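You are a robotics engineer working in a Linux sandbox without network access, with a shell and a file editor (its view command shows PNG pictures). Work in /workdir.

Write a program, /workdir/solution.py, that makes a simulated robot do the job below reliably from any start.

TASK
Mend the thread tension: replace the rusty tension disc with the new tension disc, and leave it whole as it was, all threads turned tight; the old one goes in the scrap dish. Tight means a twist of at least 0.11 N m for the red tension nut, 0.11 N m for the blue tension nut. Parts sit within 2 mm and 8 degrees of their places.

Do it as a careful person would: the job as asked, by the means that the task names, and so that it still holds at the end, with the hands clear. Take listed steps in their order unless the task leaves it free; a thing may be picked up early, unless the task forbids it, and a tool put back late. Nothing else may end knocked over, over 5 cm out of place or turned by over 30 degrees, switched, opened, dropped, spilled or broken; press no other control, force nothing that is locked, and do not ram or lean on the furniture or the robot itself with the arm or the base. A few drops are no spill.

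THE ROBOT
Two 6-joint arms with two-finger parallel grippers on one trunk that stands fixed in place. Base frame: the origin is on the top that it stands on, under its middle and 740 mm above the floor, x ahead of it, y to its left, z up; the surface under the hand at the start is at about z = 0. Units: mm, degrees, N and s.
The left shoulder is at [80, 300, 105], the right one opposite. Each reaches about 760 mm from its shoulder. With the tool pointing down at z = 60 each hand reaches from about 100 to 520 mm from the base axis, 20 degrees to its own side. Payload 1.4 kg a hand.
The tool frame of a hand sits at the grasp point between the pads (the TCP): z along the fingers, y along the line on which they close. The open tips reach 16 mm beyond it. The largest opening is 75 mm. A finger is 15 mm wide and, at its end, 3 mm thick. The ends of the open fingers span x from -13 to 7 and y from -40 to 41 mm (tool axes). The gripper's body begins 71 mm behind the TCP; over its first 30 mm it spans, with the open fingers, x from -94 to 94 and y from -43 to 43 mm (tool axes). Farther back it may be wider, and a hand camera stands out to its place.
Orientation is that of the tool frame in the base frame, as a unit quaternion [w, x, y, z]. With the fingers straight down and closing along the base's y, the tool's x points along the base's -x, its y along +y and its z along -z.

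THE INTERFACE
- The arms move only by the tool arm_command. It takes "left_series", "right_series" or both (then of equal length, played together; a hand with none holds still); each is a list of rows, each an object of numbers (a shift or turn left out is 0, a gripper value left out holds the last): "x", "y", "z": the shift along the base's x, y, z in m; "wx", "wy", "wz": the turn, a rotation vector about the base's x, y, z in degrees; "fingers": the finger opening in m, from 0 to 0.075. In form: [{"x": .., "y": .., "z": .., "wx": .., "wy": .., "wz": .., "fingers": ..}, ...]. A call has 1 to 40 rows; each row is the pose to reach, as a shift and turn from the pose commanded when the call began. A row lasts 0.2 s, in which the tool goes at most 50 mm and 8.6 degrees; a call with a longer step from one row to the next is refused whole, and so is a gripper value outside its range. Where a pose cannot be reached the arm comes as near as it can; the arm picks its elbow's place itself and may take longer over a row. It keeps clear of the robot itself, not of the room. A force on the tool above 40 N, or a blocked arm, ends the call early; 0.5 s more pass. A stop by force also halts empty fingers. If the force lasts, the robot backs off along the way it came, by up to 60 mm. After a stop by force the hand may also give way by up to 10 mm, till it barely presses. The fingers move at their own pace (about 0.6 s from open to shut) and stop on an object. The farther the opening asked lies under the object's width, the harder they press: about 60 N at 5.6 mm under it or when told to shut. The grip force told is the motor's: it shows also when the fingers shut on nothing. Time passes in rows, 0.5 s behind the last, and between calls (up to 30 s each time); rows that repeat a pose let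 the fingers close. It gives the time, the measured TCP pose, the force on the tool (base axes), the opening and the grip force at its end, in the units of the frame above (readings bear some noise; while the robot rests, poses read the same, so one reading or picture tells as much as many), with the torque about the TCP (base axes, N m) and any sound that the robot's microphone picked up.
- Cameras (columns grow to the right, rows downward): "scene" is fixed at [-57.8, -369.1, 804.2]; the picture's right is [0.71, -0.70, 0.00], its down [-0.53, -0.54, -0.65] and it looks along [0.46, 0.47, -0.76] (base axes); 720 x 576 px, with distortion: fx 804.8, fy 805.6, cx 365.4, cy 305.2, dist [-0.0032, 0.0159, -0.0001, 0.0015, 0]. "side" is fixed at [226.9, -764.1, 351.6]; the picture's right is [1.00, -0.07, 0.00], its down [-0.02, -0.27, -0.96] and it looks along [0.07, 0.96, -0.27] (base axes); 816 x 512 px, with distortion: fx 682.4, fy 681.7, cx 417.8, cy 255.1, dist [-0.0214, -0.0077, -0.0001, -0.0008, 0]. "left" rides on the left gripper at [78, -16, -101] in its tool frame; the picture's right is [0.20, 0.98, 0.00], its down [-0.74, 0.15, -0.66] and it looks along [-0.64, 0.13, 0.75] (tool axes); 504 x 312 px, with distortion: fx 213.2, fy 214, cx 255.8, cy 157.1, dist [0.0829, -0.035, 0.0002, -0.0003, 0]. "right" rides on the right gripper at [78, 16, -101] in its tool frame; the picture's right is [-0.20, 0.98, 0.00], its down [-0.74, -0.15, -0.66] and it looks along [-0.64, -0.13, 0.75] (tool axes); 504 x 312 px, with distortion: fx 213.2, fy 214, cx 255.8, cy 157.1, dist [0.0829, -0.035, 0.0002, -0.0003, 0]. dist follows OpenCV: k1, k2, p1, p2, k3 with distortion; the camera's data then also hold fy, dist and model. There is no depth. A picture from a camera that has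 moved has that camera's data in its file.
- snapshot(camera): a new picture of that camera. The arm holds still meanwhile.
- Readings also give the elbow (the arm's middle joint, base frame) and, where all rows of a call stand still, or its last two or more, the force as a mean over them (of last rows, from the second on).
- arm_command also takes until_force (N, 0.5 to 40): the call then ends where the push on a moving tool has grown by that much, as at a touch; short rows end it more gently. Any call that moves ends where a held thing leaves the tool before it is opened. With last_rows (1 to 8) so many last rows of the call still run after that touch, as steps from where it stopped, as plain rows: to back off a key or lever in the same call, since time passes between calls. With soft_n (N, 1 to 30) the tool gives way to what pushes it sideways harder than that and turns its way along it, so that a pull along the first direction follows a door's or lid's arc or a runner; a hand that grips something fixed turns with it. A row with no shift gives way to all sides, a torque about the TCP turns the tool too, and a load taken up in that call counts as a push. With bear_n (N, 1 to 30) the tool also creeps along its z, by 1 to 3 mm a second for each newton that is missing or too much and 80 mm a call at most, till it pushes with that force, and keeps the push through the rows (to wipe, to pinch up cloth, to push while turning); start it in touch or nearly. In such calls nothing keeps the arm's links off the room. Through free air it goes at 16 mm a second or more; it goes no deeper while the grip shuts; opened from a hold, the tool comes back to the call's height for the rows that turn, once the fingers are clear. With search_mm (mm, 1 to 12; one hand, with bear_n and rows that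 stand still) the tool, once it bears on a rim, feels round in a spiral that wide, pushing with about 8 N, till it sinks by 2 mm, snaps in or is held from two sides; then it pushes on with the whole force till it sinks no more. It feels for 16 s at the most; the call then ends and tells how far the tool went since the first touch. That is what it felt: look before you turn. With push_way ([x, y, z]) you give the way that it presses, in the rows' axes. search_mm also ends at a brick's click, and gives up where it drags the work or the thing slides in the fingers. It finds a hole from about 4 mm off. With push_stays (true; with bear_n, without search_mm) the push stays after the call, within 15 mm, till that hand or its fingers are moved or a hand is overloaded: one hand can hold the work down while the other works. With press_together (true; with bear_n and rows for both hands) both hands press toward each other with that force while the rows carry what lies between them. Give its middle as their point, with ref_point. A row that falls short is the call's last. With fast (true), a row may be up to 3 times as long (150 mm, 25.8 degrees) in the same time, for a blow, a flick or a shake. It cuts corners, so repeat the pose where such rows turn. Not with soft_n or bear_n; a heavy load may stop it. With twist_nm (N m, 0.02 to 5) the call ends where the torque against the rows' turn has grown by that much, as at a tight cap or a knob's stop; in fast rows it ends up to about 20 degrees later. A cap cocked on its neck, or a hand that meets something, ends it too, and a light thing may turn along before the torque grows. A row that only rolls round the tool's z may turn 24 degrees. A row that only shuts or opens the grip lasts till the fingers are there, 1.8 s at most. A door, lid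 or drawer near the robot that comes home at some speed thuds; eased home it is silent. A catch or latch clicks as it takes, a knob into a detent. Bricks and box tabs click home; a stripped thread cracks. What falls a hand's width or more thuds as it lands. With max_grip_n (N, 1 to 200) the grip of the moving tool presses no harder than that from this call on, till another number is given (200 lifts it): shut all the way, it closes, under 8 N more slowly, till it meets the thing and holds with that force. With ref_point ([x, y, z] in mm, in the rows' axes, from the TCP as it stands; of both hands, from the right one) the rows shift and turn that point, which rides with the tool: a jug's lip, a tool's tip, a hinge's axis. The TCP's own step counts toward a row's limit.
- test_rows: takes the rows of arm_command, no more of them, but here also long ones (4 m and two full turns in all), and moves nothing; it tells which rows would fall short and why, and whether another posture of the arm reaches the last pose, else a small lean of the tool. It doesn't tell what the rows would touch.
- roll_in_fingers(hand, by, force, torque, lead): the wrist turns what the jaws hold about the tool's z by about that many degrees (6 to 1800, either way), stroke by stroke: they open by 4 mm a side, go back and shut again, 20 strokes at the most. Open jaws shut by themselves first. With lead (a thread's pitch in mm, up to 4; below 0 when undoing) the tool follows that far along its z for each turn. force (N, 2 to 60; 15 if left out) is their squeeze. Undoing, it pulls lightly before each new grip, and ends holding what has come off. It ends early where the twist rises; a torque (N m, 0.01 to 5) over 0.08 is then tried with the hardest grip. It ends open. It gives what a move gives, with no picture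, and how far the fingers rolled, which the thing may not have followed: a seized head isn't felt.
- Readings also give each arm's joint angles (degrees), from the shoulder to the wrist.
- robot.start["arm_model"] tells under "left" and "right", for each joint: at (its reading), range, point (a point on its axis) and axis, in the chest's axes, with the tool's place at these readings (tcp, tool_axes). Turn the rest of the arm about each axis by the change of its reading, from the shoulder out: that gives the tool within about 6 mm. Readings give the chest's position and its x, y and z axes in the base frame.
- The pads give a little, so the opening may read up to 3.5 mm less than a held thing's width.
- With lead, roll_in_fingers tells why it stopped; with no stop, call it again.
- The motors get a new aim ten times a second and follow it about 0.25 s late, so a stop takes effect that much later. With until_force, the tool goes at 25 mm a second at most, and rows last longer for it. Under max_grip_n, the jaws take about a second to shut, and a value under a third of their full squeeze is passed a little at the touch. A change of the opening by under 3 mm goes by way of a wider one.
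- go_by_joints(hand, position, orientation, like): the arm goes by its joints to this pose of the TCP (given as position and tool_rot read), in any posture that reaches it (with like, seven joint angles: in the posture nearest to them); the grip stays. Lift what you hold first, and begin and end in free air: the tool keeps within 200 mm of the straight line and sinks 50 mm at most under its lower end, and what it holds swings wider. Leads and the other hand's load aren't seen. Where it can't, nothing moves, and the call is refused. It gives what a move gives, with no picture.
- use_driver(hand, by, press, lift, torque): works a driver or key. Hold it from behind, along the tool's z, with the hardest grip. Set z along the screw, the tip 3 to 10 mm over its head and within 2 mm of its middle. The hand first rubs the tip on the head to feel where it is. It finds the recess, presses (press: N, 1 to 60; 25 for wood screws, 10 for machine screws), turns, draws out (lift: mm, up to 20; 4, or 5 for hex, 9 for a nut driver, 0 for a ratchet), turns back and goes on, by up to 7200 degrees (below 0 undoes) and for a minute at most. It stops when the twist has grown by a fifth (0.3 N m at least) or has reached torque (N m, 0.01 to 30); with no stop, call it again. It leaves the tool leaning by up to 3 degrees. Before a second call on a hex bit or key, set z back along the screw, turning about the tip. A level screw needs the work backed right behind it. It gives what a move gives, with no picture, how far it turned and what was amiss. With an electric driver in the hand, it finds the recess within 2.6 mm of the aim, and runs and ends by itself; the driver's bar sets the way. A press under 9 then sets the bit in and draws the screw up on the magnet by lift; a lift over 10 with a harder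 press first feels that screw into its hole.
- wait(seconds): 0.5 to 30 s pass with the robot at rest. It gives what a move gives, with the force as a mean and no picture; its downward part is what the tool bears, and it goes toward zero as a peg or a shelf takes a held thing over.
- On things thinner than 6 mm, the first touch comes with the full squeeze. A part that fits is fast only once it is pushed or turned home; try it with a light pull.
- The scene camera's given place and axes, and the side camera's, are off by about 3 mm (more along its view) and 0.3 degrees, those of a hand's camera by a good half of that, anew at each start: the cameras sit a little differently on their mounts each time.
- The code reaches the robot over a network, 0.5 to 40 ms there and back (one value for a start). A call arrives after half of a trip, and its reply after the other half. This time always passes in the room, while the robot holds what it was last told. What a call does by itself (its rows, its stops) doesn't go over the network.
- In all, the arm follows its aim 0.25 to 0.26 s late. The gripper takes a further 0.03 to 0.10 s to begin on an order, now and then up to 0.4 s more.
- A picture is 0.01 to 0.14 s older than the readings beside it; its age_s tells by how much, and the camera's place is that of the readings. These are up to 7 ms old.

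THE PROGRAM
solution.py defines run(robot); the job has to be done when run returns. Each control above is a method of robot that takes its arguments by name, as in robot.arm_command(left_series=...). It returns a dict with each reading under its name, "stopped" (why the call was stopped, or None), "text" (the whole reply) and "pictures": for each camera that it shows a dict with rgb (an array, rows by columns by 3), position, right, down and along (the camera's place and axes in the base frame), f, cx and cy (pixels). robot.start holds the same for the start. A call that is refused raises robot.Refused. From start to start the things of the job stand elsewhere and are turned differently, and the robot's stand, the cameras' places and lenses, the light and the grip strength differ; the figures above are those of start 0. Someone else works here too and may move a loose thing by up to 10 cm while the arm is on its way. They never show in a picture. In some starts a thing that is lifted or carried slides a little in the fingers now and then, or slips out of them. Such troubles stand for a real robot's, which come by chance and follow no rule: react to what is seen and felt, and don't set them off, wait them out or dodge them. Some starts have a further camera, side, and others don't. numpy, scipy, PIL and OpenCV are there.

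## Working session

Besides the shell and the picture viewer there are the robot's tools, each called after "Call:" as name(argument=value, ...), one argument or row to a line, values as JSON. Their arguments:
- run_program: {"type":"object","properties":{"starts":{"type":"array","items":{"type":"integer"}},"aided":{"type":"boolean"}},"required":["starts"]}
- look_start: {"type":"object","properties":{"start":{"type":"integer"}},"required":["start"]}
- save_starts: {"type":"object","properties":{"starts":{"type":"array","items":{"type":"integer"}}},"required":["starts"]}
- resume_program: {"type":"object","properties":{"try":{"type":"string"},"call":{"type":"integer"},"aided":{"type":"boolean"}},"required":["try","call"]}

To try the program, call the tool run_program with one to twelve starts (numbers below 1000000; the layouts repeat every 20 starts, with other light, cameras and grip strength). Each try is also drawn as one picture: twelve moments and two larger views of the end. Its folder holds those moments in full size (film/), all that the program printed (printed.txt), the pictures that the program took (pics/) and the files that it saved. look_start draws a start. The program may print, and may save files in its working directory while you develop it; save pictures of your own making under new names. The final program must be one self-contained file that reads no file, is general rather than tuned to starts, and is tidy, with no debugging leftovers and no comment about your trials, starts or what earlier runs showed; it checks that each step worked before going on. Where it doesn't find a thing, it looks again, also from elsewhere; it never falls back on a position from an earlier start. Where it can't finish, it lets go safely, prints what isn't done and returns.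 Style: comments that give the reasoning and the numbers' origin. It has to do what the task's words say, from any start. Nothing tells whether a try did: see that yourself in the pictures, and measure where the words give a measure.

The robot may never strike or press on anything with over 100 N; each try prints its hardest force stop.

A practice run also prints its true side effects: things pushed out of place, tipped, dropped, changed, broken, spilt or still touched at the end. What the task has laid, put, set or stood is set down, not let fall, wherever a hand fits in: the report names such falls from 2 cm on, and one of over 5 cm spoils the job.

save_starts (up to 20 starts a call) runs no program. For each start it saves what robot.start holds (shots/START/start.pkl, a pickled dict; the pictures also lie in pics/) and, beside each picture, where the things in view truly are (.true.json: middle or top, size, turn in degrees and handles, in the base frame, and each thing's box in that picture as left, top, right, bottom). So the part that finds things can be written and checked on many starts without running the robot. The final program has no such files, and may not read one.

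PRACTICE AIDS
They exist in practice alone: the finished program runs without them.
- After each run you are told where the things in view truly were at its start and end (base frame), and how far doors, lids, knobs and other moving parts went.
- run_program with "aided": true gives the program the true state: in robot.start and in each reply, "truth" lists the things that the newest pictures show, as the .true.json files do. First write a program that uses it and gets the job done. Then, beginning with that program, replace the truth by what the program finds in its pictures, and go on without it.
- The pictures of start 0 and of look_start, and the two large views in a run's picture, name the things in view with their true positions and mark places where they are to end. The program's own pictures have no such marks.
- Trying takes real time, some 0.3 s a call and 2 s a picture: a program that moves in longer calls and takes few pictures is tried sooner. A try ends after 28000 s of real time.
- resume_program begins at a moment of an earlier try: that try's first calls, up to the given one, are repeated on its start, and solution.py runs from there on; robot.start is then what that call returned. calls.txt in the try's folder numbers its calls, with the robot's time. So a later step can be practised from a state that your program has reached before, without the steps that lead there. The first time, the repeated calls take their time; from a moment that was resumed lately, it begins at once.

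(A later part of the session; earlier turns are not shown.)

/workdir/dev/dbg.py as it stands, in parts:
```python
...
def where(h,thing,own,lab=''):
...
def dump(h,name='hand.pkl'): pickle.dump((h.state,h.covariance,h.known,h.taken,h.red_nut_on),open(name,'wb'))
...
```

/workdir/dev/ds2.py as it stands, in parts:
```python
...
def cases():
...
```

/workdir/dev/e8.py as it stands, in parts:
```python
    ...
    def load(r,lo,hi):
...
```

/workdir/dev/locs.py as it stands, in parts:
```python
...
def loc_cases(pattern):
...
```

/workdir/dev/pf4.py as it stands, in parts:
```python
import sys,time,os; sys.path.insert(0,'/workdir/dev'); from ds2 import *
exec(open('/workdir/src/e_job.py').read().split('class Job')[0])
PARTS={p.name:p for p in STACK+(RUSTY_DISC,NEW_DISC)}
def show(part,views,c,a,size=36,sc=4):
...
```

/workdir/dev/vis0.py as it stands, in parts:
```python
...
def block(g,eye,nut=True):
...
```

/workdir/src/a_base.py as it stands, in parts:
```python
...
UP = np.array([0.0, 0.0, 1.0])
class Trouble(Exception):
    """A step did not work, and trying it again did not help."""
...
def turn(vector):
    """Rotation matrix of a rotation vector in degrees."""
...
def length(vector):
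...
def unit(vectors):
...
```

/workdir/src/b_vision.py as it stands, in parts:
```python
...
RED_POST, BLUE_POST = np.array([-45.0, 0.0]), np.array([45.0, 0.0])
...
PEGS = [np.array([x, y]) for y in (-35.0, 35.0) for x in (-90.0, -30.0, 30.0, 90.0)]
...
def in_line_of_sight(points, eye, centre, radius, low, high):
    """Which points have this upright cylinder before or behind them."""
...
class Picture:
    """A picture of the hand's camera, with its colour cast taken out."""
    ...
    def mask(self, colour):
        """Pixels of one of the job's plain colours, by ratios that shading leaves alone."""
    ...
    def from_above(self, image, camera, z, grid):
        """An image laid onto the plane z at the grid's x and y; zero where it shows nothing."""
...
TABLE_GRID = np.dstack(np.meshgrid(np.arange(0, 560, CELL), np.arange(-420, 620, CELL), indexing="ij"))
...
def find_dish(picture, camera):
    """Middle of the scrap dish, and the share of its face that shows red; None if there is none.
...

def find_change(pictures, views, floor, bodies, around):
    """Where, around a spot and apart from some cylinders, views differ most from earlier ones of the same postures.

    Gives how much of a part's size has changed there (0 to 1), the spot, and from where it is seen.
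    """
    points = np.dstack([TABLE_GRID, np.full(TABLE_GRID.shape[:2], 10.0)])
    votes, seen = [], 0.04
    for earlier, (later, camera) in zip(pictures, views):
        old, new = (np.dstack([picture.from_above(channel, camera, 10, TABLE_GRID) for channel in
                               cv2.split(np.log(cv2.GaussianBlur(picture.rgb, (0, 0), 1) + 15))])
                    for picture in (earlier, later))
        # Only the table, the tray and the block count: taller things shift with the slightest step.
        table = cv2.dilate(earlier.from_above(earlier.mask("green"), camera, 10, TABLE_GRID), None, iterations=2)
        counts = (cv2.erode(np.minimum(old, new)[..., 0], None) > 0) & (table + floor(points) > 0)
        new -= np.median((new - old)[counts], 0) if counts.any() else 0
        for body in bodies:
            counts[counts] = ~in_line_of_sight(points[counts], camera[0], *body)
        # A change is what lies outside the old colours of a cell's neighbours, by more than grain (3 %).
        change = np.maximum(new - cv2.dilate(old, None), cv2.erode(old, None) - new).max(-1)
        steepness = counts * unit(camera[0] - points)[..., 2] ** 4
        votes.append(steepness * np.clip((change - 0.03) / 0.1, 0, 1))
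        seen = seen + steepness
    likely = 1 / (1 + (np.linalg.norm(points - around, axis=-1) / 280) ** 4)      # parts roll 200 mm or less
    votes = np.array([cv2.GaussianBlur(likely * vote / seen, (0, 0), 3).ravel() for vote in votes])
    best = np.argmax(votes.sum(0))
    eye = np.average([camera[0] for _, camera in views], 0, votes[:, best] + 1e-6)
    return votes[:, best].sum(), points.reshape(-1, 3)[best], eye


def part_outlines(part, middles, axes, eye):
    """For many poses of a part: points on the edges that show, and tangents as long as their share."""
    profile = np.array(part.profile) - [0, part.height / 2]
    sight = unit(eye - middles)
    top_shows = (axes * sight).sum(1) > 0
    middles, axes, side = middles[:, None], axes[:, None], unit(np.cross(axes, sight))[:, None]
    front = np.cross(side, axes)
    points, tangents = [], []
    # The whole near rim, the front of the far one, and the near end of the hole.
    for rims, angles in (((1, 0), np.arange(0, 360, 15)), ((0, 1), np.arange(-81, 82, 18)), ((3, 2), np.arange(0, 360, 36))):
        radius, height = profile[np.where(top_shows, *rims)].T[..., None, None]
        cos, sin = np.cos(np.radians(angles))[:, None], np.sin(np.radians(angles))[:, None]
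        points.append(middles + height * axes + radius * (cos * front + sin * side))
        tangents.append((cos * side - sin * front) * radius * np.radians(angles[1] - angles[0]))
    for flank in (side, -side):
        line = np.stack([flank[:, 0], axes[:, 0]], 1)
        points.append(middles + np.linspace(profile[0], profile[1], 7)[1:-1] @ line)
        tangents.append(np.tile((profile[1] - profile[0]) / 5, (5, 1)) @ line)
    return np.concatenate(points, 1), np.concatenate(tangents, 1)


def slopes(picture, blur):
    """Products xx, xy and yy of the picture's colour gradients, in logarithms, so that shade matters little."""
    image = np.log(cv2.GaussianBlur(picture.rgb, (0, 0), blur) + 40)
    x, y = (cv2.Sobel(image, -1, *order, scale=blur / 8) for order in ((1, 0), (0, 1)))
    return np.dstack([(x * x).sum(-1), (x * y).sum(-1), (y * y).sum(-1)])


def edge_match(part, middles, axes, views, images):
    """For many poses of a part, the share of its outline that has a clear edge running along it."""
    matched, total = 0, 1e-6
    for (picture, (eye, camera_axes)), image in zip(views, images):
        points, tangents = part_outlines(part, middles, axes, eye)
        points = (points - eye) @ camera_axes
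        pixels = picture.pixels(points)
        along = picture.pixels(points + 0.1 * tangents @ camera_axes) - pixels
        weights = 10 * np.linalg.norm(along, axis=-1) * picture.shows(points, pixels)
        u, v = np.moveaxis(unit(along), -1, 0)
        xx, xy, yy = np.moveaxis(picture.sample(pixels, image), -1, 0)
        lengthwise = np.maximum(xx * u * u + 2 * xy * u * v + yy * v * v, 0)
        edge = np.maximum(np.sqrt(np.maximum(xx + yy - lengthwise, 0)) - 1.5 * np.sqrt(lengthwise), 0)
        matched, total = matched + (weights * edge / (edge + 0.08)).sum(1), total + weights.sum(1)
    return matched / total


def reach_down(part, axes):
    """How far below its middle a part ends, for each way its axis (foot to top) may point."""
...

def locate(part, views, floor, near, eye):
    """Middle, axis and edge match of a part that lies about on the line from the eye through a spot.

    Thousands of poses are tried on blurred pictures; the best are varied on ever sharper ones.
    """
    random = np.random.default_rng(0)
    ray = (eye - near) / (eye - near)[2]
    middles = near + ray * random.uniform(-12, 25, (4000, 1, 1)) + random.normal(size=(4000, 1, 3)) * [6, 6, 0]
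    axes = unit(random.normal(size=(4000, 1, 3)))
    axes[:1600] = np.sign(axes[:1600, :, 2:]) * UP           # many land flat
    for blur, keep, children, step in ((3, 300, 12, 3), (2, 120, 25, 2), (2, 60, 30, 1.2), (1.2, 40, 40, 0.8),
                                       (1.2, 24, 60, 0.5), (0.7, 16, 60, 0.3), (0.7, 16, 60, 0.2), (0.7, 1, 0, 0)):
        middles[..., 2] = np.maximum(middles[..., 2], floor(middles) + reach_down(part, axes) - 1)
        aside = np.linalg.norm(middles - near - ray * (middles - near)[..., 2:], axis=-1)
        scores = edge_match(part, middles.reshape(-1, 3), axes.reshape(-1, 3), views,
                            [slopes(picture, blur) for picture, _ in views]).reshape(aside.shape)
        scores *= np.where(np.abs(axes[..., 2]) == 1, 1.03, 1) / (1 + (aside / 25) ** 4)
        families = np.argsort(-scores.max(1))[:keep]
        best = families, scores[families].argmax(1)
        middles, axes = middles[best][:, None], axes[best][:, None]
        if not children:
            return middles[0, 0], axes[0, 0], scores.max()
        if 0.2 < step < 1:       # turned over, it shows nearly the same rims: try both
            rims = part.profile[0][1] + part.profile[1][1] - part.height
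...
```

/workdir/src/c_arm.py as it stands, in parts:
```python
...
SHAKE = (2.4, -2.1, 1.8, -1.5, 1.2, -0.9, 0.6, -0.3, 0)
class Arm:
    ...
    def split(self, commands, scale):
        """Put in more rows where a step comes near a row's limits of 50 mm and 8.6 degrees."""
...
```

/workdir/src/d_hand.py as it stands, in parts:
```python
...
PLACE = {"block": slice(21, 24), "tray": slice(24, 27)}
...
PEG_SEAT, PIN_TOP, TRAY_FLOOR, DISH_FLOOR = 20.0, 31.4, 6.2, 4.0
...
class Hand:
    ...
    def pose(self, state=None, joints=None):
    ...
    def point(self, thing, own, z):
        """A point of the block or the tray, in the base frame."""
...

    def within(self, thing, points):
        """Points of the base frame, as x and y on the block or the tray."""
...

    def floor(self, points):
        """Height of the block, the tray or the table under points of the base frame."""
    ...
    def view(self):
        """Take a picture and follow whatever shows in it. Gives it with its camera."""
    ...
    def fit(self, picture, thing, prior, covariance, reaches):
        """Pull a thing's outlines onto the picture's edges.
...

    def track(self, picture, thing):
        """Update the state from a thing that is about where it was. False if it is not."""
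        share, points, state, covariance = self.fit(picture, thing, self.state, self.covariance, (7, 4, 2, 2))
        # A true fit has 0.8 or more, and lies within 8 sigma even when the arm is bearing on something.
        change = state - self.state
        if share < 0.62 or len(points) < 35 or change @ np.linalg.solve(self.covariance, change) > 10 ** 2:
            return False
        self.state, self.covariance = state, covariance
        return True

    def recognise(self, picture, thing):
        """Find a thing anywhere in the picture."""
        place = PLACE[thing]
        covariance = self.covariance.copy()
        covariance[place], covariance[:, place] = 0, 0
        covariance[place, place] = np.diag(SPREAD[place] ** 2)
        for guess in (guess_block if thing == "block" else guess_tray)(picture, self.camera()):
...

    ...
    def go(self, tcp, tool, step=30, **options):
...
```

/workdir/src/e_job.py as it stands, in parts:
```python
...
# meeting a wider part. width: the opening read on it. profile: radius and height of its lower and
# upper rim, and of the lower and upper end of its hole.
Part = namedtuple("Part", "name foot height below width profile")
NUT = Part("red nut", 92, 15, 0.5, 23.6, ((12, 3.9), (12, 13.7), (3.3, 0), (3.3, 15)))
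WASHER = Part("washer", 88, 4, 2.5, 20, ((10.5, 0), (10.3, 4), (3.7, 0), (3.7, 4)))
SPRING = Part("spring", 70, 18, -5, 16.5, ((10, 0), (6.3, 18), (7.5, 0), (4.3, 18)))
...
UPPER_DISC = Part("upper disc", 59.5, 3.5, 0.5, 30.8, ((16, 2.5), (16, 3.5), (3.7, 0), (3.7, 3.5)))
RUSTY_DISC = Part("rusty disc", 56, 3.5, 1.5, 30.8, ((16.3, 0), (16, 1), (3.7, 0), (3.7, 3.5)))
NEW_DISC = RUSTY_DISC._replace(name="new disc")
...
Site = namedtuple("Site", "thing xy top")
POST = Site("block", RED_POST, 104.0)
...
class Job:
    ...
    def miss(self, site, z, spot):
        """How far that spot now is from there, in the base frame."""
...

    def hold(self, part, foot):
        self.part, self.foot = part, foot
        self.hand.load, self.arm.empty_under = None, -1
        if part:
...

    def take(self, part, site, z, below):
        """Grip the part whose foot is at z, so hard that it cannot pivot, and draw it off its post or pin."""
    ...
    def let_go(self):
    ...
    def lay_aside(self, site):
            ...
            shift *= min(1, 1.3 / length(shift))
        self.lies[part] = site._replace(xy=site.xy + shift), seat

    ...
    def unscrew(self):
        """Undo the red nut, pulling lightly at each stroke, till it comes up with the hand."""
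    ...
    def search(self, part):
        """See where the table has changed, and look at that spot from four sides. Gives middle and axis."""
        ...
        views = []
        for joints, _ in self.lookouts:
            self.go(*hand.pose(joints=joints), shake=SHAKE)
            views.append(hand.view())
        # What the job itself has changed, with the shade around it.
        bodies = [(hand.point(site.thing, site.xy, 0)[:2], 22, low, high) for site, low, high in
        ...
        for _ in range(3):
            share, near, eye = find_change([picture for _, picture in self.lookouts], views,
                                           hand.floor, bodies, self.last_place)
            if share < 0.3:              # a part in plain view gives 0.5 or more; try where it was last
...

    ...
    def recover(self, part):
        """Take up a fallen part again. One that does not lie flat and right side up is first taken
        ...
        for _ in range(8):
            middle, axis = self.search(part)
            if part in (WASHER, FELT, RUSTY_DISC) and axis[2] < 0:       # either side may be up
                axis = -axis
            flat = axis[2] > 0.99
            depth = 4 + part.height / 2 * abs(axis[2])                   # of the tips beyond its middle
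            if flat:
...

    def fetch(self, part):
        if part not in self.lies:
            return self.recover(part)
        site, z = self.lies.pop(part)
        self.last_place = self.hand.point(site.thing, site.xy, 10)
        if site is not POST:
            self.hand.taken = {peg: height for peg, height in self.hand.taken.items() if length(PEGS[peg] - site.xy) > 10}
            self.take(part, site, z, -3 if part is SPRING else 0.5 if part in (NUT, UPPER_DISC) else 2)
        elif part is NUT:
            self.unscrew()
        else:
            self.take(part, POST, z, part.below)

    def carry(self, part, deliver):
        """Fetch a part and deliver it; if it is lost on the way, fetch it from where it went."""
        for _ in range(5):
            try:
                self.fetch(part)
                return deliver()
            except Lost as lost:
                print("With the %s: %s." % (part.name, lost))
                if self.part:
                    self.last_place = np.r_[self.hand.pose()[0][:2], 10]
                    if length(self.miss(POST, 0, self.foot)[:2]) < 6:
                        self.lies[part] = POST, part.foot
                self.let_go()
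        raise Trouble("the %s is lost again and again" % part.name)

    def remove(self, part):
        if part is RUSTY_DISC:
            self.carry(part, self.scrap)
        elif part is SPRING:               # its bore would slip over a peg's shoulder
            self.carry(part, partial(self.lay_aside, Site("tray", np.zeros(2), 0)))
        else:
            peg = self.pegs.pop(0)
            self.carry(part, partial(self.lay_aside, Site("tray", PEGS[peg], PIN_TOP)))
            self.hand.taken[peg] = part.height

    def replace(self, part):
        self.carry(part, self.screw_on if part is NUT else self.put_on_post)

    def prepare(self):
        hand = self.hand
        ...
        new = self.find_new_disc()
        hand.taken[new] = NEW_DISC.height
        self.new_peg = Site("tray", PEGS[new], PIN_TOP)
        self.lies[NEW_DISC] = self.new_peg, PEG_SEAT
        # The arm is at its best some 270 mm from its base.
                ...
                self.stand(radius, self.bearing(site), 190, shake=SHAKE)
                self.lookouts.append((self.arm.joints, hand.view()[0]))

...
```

```bash
cd /workdir; python3 - <<'E'
p='/workdir/src/b_vision.py'; s=open(p).read()
a=s.index('def find_change'); b=s.index('def part_outlines')
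s=s[:a]+'''def find_change(earlier_views, views, floor, bodies, around):
    """Where, around a spot and apart from some cylinders, views differ most from earlier ones.

    An earlier view has two cameras: one lines it up by the tray, one by the block. Gives how much
    of a part's size has changed (0 to 1), the spot, and from where that is seen.
    """
    def laid_out(picture, camera):
        channels = cv2.split(np.log(cv2.GaussianBlur(picture.rgb, (0, 0), 1) + 15))
        return np.dstack([picture.from_above(channel, camera, 10, TABLE_GRID) for channel in channels])

    points = np.dstack([TABLE_GRID, np.full(TABLE_GRID.shape[:2], 10.0)])
    votes, seen = [], 0.04
    for (earlier, cameras), (picture, camera) in zip(earlier_views, views):
        old, new = [laid_out(earlier, then) for then in cameras], laid_out(picture, camera)
        low, high = cv2.erode(np.min(old, 0), None), cv2.dilate(np.max(old, 0), None)
        # Only the table, the tray and the block count: taller things shift with the slightest step.
        table = cv2.dilate(earlier.from_above(earlier.mask("green"), cameras[0], 10, TABLE_GRID), None, iterations=2)
        counts = (np.minimum(low, cv2.erode(new, None))[..., 0] > 0) & (table + floor(points) > 0)
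        new -= np.median((new - old[0])[counts], 0) if counts.any() else 0
        for body in bodies:
            counts[counts] = ~in_line_of_sight(points[counts], camera[0], *body)
        # A change is what lies outside the old colours of a cell's neighbours, by more than grain (3 %).
        change = np.clip((np.maximum(new - high, low - new).max(-1) - 0.03) / 0.1, 0, 1)
        steepness = counts * unit(camera[0] - points)[..., 2] ** 4
        votes.append(steepness * change)
        seen = seen + steepness
    likely = 1 / (1 + (np.linalg.norm(points - around, axis=-1) / 280) ** 4)      # parts roll 200 mm or less
    votes = np.array([cv2.GaussianBlur(likely * vote / seen, (0, 0), 3).ravel() for vote in votes])
    best = np.argmax(votes.sum(0))
    eye = np.average([camera[0] for _, camera in views], 0, votes[:, best] + 1e-6)
    return votes[:, best].sum(), points.reshape(-1, 3)[best], eye


'''+s[b:]
a=s.index('def locate(')
s=s[:a]+'''def at_rest(part, axes):
    """The nearest axes with which a part can lie on a level floor: on either end or, if tall, on its side."""
    (low_radius, low), (high_radius, high) = part.profile[:2]
    rests = np.array([1, -1] + [(high_radius - low_radius) / (high - low)] * (high - low > 6))
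    z = rests[np.argmin(np.abs(np.arcsin(axes[..., 2:]) - np.arcsin(rests)), -1)][..., None]
    return unit(axes * [1, 1, 0] + [1e-6, 0, 0]) * np.sqrt(1 - z ** 2) + z * UP


def locate(part, views, floor, near, eye):
    """Middle, axis and edge match of a part that lies about on the line from the eye through a spot.

    Thousands of poses are tried on blurred pictures; the best are varied on ever sharper ones.
    Every second pose is one at rest, and counts for more: the others need something to lean on.
    """
    random = np.random.default_rng(0)
    ray = (eye - near) / (eye - near)[2]
    middles = near + ray * random.uniform(-12, 25, (2000, 2, 1)) + random.normal(size=(2000, 2, 3)) * [6, 6, 0]
    axes = unit(random.normal(size=(2000, 2, 3)))
    for blur, keep, children, step in ((3, 300, 12, 3), (2, 120, 24, 2), (2, 60, 30, 1.2), (1.2, 40, 40, 0.8),
                                       (1.2, 24, 60, 0.5), (0.7, 16, 60, 0.3), (0.7, 16, 60, 0.2), (0.7, 1, 0, 0)):
        axes[:, ::2] = at_rest(part, axes[:, ::2])
        middles[..., 2] = np.maximum(middles[..., 2], floor(middles) + reach_down(part, axes) - 1)
        aside = np.linalg.norm(middles - near - ray * (middles - near)[..., 2:], axis=-1)
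        scores = edge_match(part, middles.reshape(-1, 3), axes.reshape(-1, 3), views,
                            [slopes(picture, blur) for picture, _ in views]).reshape(aside.shape)
        scores /= 1 + (aside / 25) ** 4
        scores[:, ::2] *= BONUS
        families = np.argsort(-scores.max(1))[:keep]
        best = families, scores[families].argmax(1)
        middles, axes = middles[best][:, None], axes[best][:, None]
        if not children:
            return middles[0, 0], axes[0, 0], scores.max()
        if 0.2 < step < 1:       # turned over, it shows nearly the same rims: try both
            rims = part.profile[0][1] + part.profile[1][1] - part.height
            middles, axes = np.vstack([middles, middles + rims * axes]), np.vstack([axes, -axes])
        spread = step * random.normal(size=(2, len(axes), children, 3))
        spread[:, :, :2] = 0
        middles, axes = middles + spread[0], unit(axes + spread[1] / 12)
BONUS=float(__import__('os').environ.get('BONUS',1.06))
'''
open(p,'w').write(s)

p='/workdir/src/d_hand.py'; s=open(p).read()
a=s.index('    def track('); b=s.index('    def recognise(')
s=s[:a]+'''    def track(self, picture, thing):
        """Update the state from a thing that is about where it was. False if it is not."""
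        covariance = self.covariance.copy()
        for sigmas in (5, 10):
            share, points, state, after = self.fit(picture, thing, self.state, covariance, (7, 4, 2, 2))
            if share < 0.62 or len(points) < 35:         # a true fit has a share of 0.8 or more
                return False
            change = state - self.state
            if change @ np.linalg.solve(covariance, change) < sigmas ** 2:
                self.state, self.covariance = state, after
                return True
            if thing in PLACE:                           # the arm's errors do not explain it: it was nudged
                covariance[PLACE[thing], PLACE[thing]] += np.diag([5, 5, 2]) ** 2
        return False

'''+s[b:]
s=s.replace('''    def within(self''','''    def from_thing(self, thing, camera):
        """A camera given in the frame of the block or the tray, in the base frame."""
        eye, axes = camera
        return self.point(thing, eye[:2], eye[2]), turn(self.state[PLACE[thing]][2] * UP) @ axes

    def within(self''')
open(p,'w').write(s)

p='/workdir/src/e_job.py'; s=open(p).read()
s=s.replace("((12, 3.9), (12, 13.7), (3.3, 0), (3.3, 15))","((12, 3.9), (12, 13.7), (7.2, 0), (3.3, 15))")
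s=s.replace("upper rim, and of the lower and upper end of its hole.","upper rim, and of the ring (hub or hole) on its lower and upper face.")
s=s.replace('''        for joints, _ in self.lookouts:
            self.go(*hand.pose(joints=joints), shake=SHAKE)
            views.append(hand.view())
''','''        for joints, _, _ in self.lookouts:
            self.go(*hand.pose(joints=joints), shake=SHAKE)
            views.append(hand.view())
        earlier = [(picture, list(map(hand.from_thing, PLACE, cameras))) for _, picture, cameras in self.lookouts]
''')
s=s.replace('''find_change([picture for _, picture in self.lookouts], views,
                                           hand.floor, bodies, self.last_place)''','''find_change(earlier, views, hand.floor, bodies, self.last_place)''')
s=s.replace("self.lookouts.append((self.arm.joints, hand.view()[0]))","self.lookouts.append((self.arm.joints, hand.view()[0], list(map(hand.camera, PLACE))))")
s=s.replace('''    def hold(self, part, foot):
        self.part, self.foot = part, foot
''','''    def note(self, part, place=None):
        """Keep where a part lies (site, and its foot there), or that it lies nowhere known."""
        self.lies.pop(part, None)
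        if place:
            self.lies[part] = place
        self.hand.taken = {peg: other.height for other, (site, _) in self.lies.items() for peg in range(len(PEGS))
                           if site.thing == "tray" and length(PEGS[peg] - site.xy) < 10}

    def hold(self, part, foot):
        self.part, self.foot = part, foot
''')
s=s.replace("self.lies[part] = site._replace(xy=site.xy + shift), seat","self.note(part, (site._replace(xy=site.xy + shift), seat))")
a=s.index('    def fetch(self, part):'); b=s.index('    def prepare(self):')
s=s[:a]+'''    def fetch(self, part):
        if part not in self.lies:
            return self.recover(part)
        site, z = self.lies[part]
        self.last_place = self.hand.point(site.thing, site.xy, 10)
        if site is not POST:
            self.take(part, site, z, -3 if part is SPRING else 0.5 if part in (NUT, UPPER_DISC) else 2)
        elif part is NUT:
            self.unscrew()
        else:
            self.take(part, POST, z, part.below)
        self.note(part)

    def carry(self, part, deliver):
        """Fetch a part and deliver it; if it is lost on the way, fetch it from where it went."""
        for _ in range(5):
            try:
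                self.fetch(part)
                return deliver() if self.part else None
            except Lost as lost:
                print("With the %s: %s." % (part.name, lost))
                on_post = self.part and length(self.miss(POST, 0, self.foot)[:2]) < 6
                self.note(part, (POST, part.foot) if on_post else None)
                if self.part:
                    self.last_place = np.r_[self.hand.pose()[0][:2], 10]
                self.let_go()
        raise Trouble("the %s is lost again and again" % part.name)

    def remove(self, part):
        if part is RUSTY_DISC:
            self.carry(part, self.scrap)
        elif part is SPRING:               # its bore would slip over a peg's shoulder
            self.carry(part, partial(self.lay_aside, Site("tray", np.zeros(2), 0)))
        else:
            self.carry(part, partial(self.lay_aside, Site("tray", PEGS[self.pegs.pop(0)], PIN_TOP)))

    def replace(self, part):
        self.carry(part, self.screw_on if part is NUT else self.put_on_post)

'''+s[b:]
s=s.replace('''        hand.taken[new] = NEW_DISC.height
''','').replace("self.lies[NEW_DISC] = self.new_peg, PEG_SEAT","self.note(NEW_DISC, (self.new_peg, PEG_SEAT))")
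s=s.replace('''            middle, axis = self.search(part)
''','''            middle, axis = self.search(part)
            dish = part is RUSTY_DISC and find_dish(*hand.view())
            if dish and length(dish[0] - middle[:2]) < 55:               # it has fallen where it belongs
                return
''')
open(p,'w').write(s)
E
cat > dev/loceval.py <<'E'
import sys,glob; sys.path.insert(0,'/workdir/dev'); from locs import *
def all_cases():
    f='/tmp/loccache.pkl'; cache=pickle.load(open(f,'rb')) if os.path.exists(f) else {}
    if '030' not in cache:
        out=[]; h=mk(0)
        for c in cases():
            if not c['views']: continue
            h.state=c['views'][-1].state; own=h.point('tray',c['own'][:2],c['own'][2]); st=h.state; h.state=c['after'][-1].state
            bodies=[(h.point('block',RED_POST,0)[:2],22,56,108),(h.point('tray',PEGS[3],0)[:2],22,10,25)]
            sh,near,eye=find_change([(p,[h.from_thing(t,p.frames[t]) for t in PLACE]) for p in c['before']],[(p,p.frames[None]) for p in c['after']],h.floor,bodies,own+[60,-50,0])
            out.append(dict(d='030_%d'%c['n'],n=0,name=c['name'],views=[(p.data,p.covered,p.frames[None]) for p in c['views']],near=near,eye=eye,true=c['true'],own=own,state=st))
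        cache['030']=out
    for d in sorted(glob.glob('/workdir/runs/03[1-9]_start*')+glob.glob('/workdir/runs/04*_start*')):
        k=d.split('/')[-1]
        if k in cache or not os.path.exists(d+'/log.pkl'): continue
        cache[k]=[dict(d=k,n=c['n'],name=c['part'].name,views=[(p.data,p.covered,cam) for p,cam in c['views']],near=c['near'],eye=c['eye'],true=c['true'],own=None,state=c['state'])
                  for c in loc_cases(k) if c['true'] and length((c['true']['centre']-c['near'])[:2])<24]
    pickle.dump(cache,open(f,'wb'))
    return [c for v in cache.values() for c in v]
def views_of(c):
    V=[]
    for data,cov,cam in c['views']: p=Picture(data); p.covered=cov; V.append((p,cam))
    return V
def one(i):
    c=C[i]; part=PARTS[c['name']]; V=views_of(c); H.state=c['state']
    ce,a,s=locate(part,V,H.floor,c['near'],c['eye']); tilt=np.degrees(np.arccos(a[2])); T=c['true']['tilt']
    if c['name'] in('new disc','rusty disc'): T=180-T
    if c['name'] in('washer','felt pad','rusty disc'): tilt,T=min(tilt,180-tilt),min(T,180-T)
    err=ce-c['own'] if c['own'] is not None else (ce-c['true']['centre'])*[.3,.3,1]
    bad=abs(tilt-T)>15 or length(err)>4.5
    return bad,f"{i} {c['d'][-6:]} {c['name']} err {err.round()} tilt {tilt:.0f} true {T} s {s:.2f}",show(part,V,ce,a),abs(tilt-T)
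if __name__=='__main__':
    C=all_cases(); H=mk(0); I=[i for i,c in enumerate(C) if os.environ.get('ONLY','') in c['name']]
    from multiprocessing import Pool
    cv2.setNumThreads(1); R=Pool(2).map(one,I)
    print('\n'.join(r[1] for r in R if r[0] or 'ALL' in os.environ)); print(sum(r[0] for r in R),'bad of',len(R),'>7deg',sum(r[3]>7 for r in R))
    B=[r[2] for r in R if r[0] or 'ALL' in os.environ][:14]
    if len(B)%2: B.append(B[0]*0)
    if B: cv2.imwrite('/tmp/v.png',np.vstack([np.hstack(B[k:k+2]) for k in range(0,len(B),2)]))
E
time python3 dev/loceval.py; BONUS=1.12 python3 dev/loceval.py
```

```text
15 030_24 spring err [ 2. -2.  5.] tilt 102 true 180 s 0.43
23 030_25 spring err [5. 5. 2.] tilt 102 true 180 s 0.24
30 030_26 washer err [-0. -1. -1.] tilt 0 true 20 s 0.58
36 030_28 red nut err [-4. -3. -1.] tilt 90 true 90 s 0.42
60 tart24 red nut err [ 5. -0. -1.] tilt 0 true 0 s 0.56
61 tart24 cup err [ 6. -1. -1.] tilt 0 true 0 s 0.58
62 tart24 rusty disc err [ 6. -1. -1.] tilt 0 true 0 s 0.57
63 tart29 red nut err [ 1.  0. -1.] tilt 0 true 180 s 0.54
64 tart29 red nut err [ 1.  1. -2.] tilt 0 true 180 s 0.52
66 tart29 red nut err [ 1.  1. -1.] tilt 51 true 90 s 0.35
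70 tart29 red nut err [ 1.  1. -1.] tilt 47 true 90 s 0.37
11 bad of 71 >7deg 14
15 030_24 spring err [ 2. -2.  5.] tilt 102 true 180 s 0.46
23 030_25 spring err [5. 5. 1.] tilt 102 true 180 s 0.26
30 030_26 washer err [-1. -1. -1.] tilt 0 true 20 s 0.61
36 030_28 red nut err [-4. -3. -1.] tilt 90 true 90 s 0.44
56 tart22 washer err [-1. -1. -4.] tilt 0 true 0 s 0.48
60 tart24 red nut err [ 5. -0. -1.] tilt 0 true 0 s 0.59
61 tart24 cup err [ 6. -1. -1.] tilt 0 true 0 s 0.61
62 tart24 rusty disc err [ 6. -1. -1.] tilt 0 true 0 s 0.60
63 tart29 red nut err [ 1.  0. -1.] tilt 0 true 180 s 0.57
64 tart29 red nut err [ 1.  1. -2.] tilt 0 true 180 s 0.55
66 tart29 red nut err [ 1.  1. -1.] tilt 50 true 90 s 0.35
70 tart29 red nut err [ 1.  1. -2.] tilt 47 true 90 s 0.37
12 bad of 71 >7deg 12
real	2m9.654s
user	2m53.599s
sys	0m8.531s
```

```bash
cd /workdir; tail -5 src/b_vision.py; ONLY=nut ALL=1 python3 dev/loceval.py
```

```text
            middles, axes = np.vstack([middles, middles + rims * axes]), np.vstack([axes, -axes])
        spread = step * random.normal(size=(2, len(axes), children, 3))
        spread[:, :, :2] = 0
        middles, axes = middles + spread[0], unit(axes + spread[1] / 12)
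BONUS=float(__import__('os').environ.get('BONUS',1.06))
0 030_20 red nut err [-0.  0. -1.] tilt 0 true 0 s 0.54
6 030_22 red nut err [ 2.  0. -1.] tilt 0 true 0 s 0.51
13 030_24 red nut err [ 0.  0. -1.] tilt 90 true 90 s 0.41
21 030_25 red nut err [-1.  1. -1.] tilt 0 true 0 s 0.49
29 030_26 red nut err [-0. -2. -1.] tilt 0 true 0 s 0.55
36 030_28 red nut err [-4. -3. -1.] tilt 90 true 90 s 0.42
43 030_29 red nut err [ 0. -0. -1.] tilt 0 true 0 s 0.47
54 tart22 red nut err [-1. -2. -1.] tilt 0 true 0 s 0.49
55 tart22 red nut err [-2. -2.  0.] tilt 0 true 0 s 0.54
60 tart24 red nut err [ 5. -0. -1.] tilt 0 true 0 s 0.56
63 tart29 red nut err [ 1.  0. -1.] tilt 0 true 180 s 0.54
64 tart29 red nut err [ 1.  1. -2.] tilt 0 true 180 s 0.52
65 tart29 red nut err [ 1.  0. -1.] tilt 90 true 90 s 0.41
66 tart29 red nut err [ 1.  1. -1.] tilt 51 true 90 s 0.35
67 tart29 red nut err [ 1. -0. -1.] tilt 90 true 90 s 0.43
68 tart29 red nut err [ 1. -0. -1.] tilt 90 true 90 s 0.37
69 tart29 red nut err [ 2. -0. -2.] tilt 90 true 90 s 0.42
70 tart29 red nut err [ 1.  1. -1.] tilt 47 true 90 s 0.37
6 bad of 18 >7deg 4
```

View /tmp/v.png

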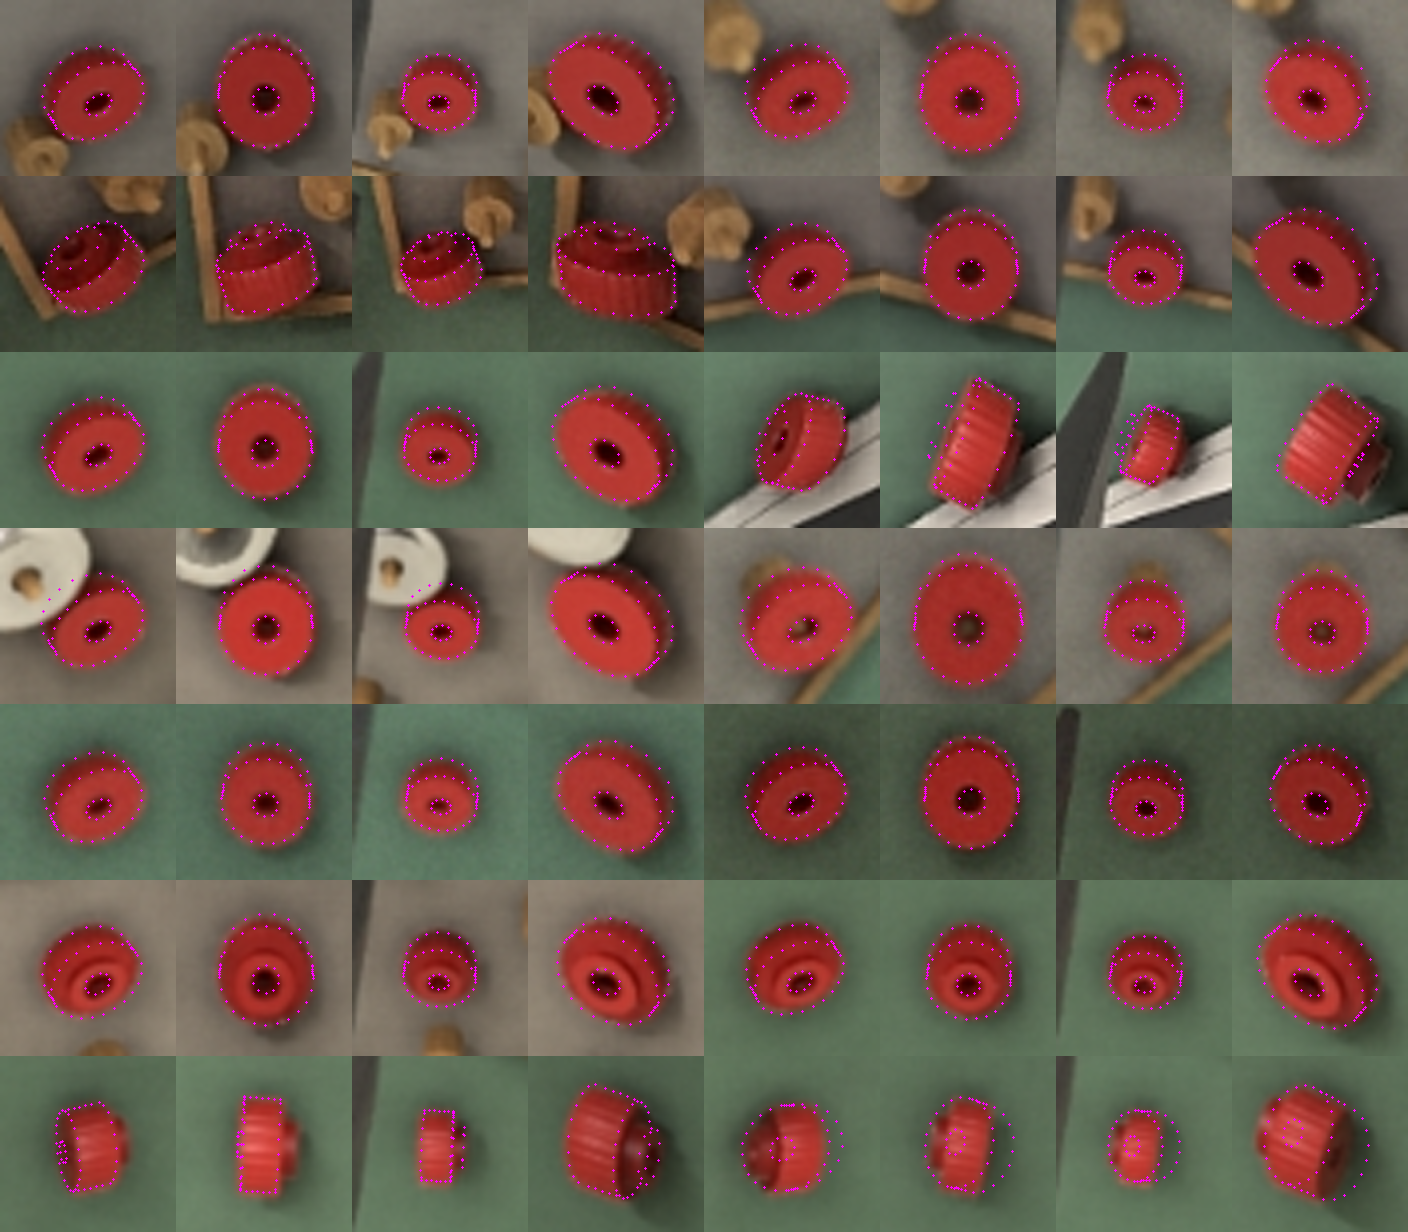

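```bash
cd /workdir; python3 - <<'E'
p='/workdir/src/b_vision.py'; s=open(p).read()
a=s.index('def part_outlines'); b=s.index('def slopes')
s=s[:a]+'''def part_outlines(part, middles, axes, eye):
    """For many poses of a part: points on the edges that show, and tangents as long as their share."""
    profile = np.array(part.profile) - [0, part.height / 2]
    sight = unit(eye - middles)
    top_shows = (axes * sight).sum(1) > 0
    middles, axes, side = middles[:, None], axes[:, None], unit(np.cross(axes, sight))[:, None]
    front = np.cross(side, axes)
    # The whole near rim, the front of the far one, the near end of the hole, and a hub under the foot.
    rings = [(np.where(top_shows, 1, 0), np.arange(0, 360, 15), 1), (np.where(top_shows, 0, 1), np.arange(-81, 82, 18), 1),
             (np.where(top_shows, 3, 2), np.arange(0, 360, 36), HOLE)]
    rings += [([4], np.arange(0, 360, 20), ~top_shows[:, None, None])] * (len(profile) > 4)
    points, tangents = [], []
    for index, angles, shows in rings:
        radius, height = profile[index].T[..., None, None]
        cos, sin = np.cos(np.radians(angles))[:, None], np.sin(np.radians(angles))[:, None]
        points.append(middles + height * axes + radius * (cos * front + sin * side))
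        tangents.append((cos * side - sin * front) * radius * np.radians(angles[1] - angles[0]) * shows)
    for flank in (side, -side):
        line = np.stack([flank[:, 0], axes[:, 0]], 1)
        points.append(middles + np.linspace(profile[0], profile[1], 7)[1:-1] @ line)
        tangents.append(np.tile((profile[1] - profile[0]) / 5, (5, 1)) @ line)
    return np.concatenate(points, 1), np.concatenate(tangents, 1)


'''+s[b:]
s=s.replace('''        matched, total = matched + (weights * edge / (edge + 0.08)).sum(1), total + weights.sum(1)
    return matched / total
''','''        matched, total = matched + (weights * edge ** EP / (edge ** EP + SAT ** EP)).sum(1), total + weights.sum(1)
    return matched / total * (total / np.median(total)) ** PW
''').replace("- 1.5 * np.sqrt(lengthwise)","- AL * np.sqrt(lengthwise)")
a=s.index('def locate(')
s=s[:a]+'''def locate(part, views, floor, near, eye):
    """Middle, axis and edge match of a part that lies about on the line from the eye through a spot.

    Poses of all kinds are varied at random, ever less and on ever sharper pictures, and the best
    are kept. Every second one is at rest and counts for more: the others need something to lean on.
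    """
    random = np.random.default_rng(0)
    ray = (eye - near) / (eye - near)[2]
    middles = near + ray * random.uniform(-12, 25, (120, 50, 1)) + random.normal(size=(120, 50, 3)) * [6, 6, 0]
    axes = np.tile(unit(random.normal(size=(120, 1, 3))), (1, 50, 1))
    for blur, keep, step in ((3, 120, 3), (2, 120, 1.5), (1.2, 60, 1), (1.2, 20, 0.7),
                             (1, 12, 0.5), (0.7, 8, 0.3), (0.7, 8, 0.2), (0.7, 1, 0)):
        axes[:, ::2] = at_rest(part, axes[:, ::2])
        middles[..., 2] = np.maximum(middles[..., 2], floor(middles) + reach_down(part, axes) - 1)
        aside = np.linalg.norm(middles - near - ray * (middles - near)[..., 2:], axis=-1)
        scores = edge_match(part, middles.reshape(-1, 3), axes.reshape(-1, 3), views,
                            [slopes(picture, blur) for picture, _ in views]).reshape(aside.shape)
        scores /= 1 + (aside / 25) ** 4
        scores[:, ::2] *= BONUS
        families = np.argsort(-scores.max(1))[:keep]
        best = families, scores[families].argmax(1)
        middles, axes = middles[best][:, None], axes[best][:, None]
        if 0.2 < step < 1:       # turned over, it shows nearly the same rims: try both
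            rims = part.profile[0][1] + part.profile[1][1] - part.height
            middles, axes = np.vstack([middles, middles + rims * axes]), np.vstack([axes, -axes])
        spread = step * random.normal(size=(2, len(axes), 50, 3))
        spread[:, :, :2] = 0
        middles, axes = middles + spread[0], unit(axes + spread[1] / 12)
    return middles[0, 0], axes[0, 0], scores.max()
_E=lambda k,d:float(__import__('os').environ.get(k,d))
BONUS,HOLE,EP,SAT,PW,AL=_E('BONUS',1.06),_E('HOLE',1),_E('EP',1),_E('SAT',.08),_E('PW',0),_E('AL',1.5)
'''
open(p,'w').write(s)
p='/workdir/src/e_job.py'; s=open(p).read()
s=s.replace("((12, 3.9), (12, 13.7), (7.2, 0), (3.3, 15))","((12, 3.9), (12, 13.7), (3.3, 0), (3.3, 15), (7.2, 0))")
s=s.replace("upper rim, and of the ring (hub or hole) on its lower and upper face.","upper rim, of the lower and upper end of its hole, and of a hub.")
open(p,'w').write(s)
p='/workdir/dev/loceval.py'; s=open(p).read()
s=s.replace("*[.3,.3,1]","*[.2,.2,1]").replace("""if os.environ.get('ONLY','') in c['name']]""","""if any(k in c['name'] for k in os.environ.get('ONLY','').split(','))]""")
s=s.replace("""print('\\n'.join(r[1] for r in R if r[0] or 'ALL' in os.environ));""","""print(' | '.join(r[1] for r in R if r[0] or 'ALL' in os.environ));""")
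open(p,'w').write(s)
E
for v in "PW=0" "PW=.5" "PW=.5 EP=2 SAT=.05" "PW=.3 EP=2 SAT=.05 AL=1"; do echo "== $v"; env $v ONLY=nut,spring python3 dev/loceval.py; done
```

```text
== PW=0
15 030_24 spring err [ 3. -2.  5.] tilt 102 true 180 s 0.43 | 23 030_25 spring err [5. 5. 1.] tilt 102 true 180 s 0.24 | 36 030_28 red nut err [-4. -3. -1.] tilt 90 true 90 s 0.41 | 63 tart29 red nut err [ 1.  0. -1.] tilt 0 true 180 s 0.54 | 70 tart29 red nut err [ 1.  0. -1.] tilt 49 true 90 s 0.36
5 bad of 25 >7deg 6
== PW=.5
15 030_24 spring err [ 3. -2.  5.] tilt 102 true 180 s 0.43 | 23 030_25 spring err [-5.  1. -1.] tilt 180 true 180 s 0.24 | 36 030_28 red nut err [-4. -3. -1.] tilt 90 true 90 s 0.42 | 66 tart29 red nut err [0. 1. 0.] tilt 138 true 90 s 0.31 | 68 tart29 red nut err [ 1. -1. -1.] tilt 143 true 90 s 0.33 | 70 tart29 red nut err [ 1.  0. -2.] tilt 145 true 90 s 0.32
6 bad of 25 >7deg 5
== PW=.5 EP=2 SAT=.05
15 030_24 spring err [ 1. -2.  6.] tilt 102 true 180 s 0.57 | 23 030_25 spring err [5. 5. 1.] tilt 102 true 180 s 0.30 | 36 030_28 red nut err [-4. -3. -1.] tilt 90 true 90 s 0.56 | 66 tart29 red nut err [ 0.  1. -0.] tilt 49 true 90 s 0.42 | 68 tart29 red nut err [ 1. -0. -1.] tilt 143 true 90 s 0.42 | 70 tart29 red nut err [ 1.  0. -2.] tilt 145 true 90 s 0.41
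6 bad of 25 >7deg 6
== PW=.3 EP=2 SAT=.05 AL=1
15 030_24 spring err [ 2. -2.  6.] tilt 102 true 180 s 0.64 | 23 030_25 spring err [-5.  1. -1.] tilt 180 true 180 s 0.36 | 36 030_28 red nut err [-4. -3. -1.] tilt 90 true 90 s 0.64 | 70 tart29 red nut err [ 1.  0. -2.] tilt 46 true 90 s 0.57
4 bad of 25 >7deg 2
```

```bash
cd /workdir && ls dev src && wc -l src/* && cat dev/final.sh dev/mk.sh
```

```text
dev:
arm0.py
ba.py
base.py
bk.py
dbg.py
dbg2.py
drop.py
drop2.py
dropset.py
ds2.py
e1.py
e10.py
e11.py
e12.py
e2.py
e3.py
e4.py
e5.py
e6.py
e7.py
e8.py
e9.py
final.sh
fing.py
fitstat.py
goon.py
gp.py
inhand.py
inj.py
kin.py
loceval.py
locs.py
mk.sh
mkres.py
mock.py
mont.py
montb.py
pf.py
pf2.py
pf3.py
pf4.py
reach.py
share.py
slides.py
smoke.py
solution_029.py
src_029
t1.py
traystat.py
util.py
vis0.py

src:
a_base.py
b_vision.py
c_arm.py
d_hand.py
e_job.py
   58 src/a_base.py
  492 src/b_vision.py
  144 src/c_arm.py
  241 src/d_hand.py
  574 src/e_job.py
 1509 total
#!/bin/sh
cd /workdir; cat src/[a-z]_*.py > solution.py; python3 -c "import ast;ast.parse(open('solution.py').read())"; python3 -m pyflakes solution.py 2>/dev/null; wc -l solution.py; date
#!/bin/sh
cd /workdir; cat src/[a-z]_*.py dev/dbg2.py "$@" > solution.py; python3 -c "import ast;ast.parse(open('solution.py').read())"; python3 -m pyflakes solution.py 2>/dev/null | head; date
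```

```bash
cd /workdir && cat src/a_base.py
```

```text
"""Replace the rusty tension disc on the red post, and leave both nuts tight.

The left hand does the job alone. It undoes the red nut, lays the nut and the
five parts under it on the tray, sets the rusty disc in the scrap dish, builds
the stack up again on the new disc, and tightens both nuts.

The holes leave 0.6 mm of play, while the arm's readings are millimetres and
degrees off. So the hand's camera is fitted to the outlines of the block and the
tray at every stop, and a Kalman filter learns the arm's errors from the fits.
Units are mm, degrees and N.
"""
from collections import namedtuple
from functools import partial

import cv2
import numpy as np
from scipy.spatial.distance import cdist
from scipy.spatial.transform import Rotation

# ---------------------------------------------------------------- geometry

UP = np.array([0.0, 0.0, 1.0])


class Trouble(Exception):
    """A step did not work, and trying it again did not help."""


class Lost(Trouble):
    """A part has slipped out of the fingers, or is not where it was left."""


def turn(vector):
    """Rotation matrix of a rotation vector in degrees."""
    return cv2.Rodrigues(np.radians(np.asarray(vector, float)))[0]


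def turn_of(matrix):
    """Rotation vector, in degrees, of a rotation matrix."""
    return Rotation.from_matrix(matrix).as_rotvec(degrees=True)


def upright(yaw, lean=0):
    """Tool axes with the fingers down and the camera looking out along yaw; the hand may lean that way."""
    return turn(yaw * UP) @ turn([0, lean, 0]) @ np.diag([-1.0, 1.0, -1.0])


def heading(vector):
    return float(np.degrees(np.arctan2(vector[1], vector[0])))


def length(vector):
    return float(np.linalg.norm(vector))


def unit(vectors):
    return vectors / np.maximum(np.linalg.norm(vectors, axis=-1, keepdims=True), 1e-9)
```

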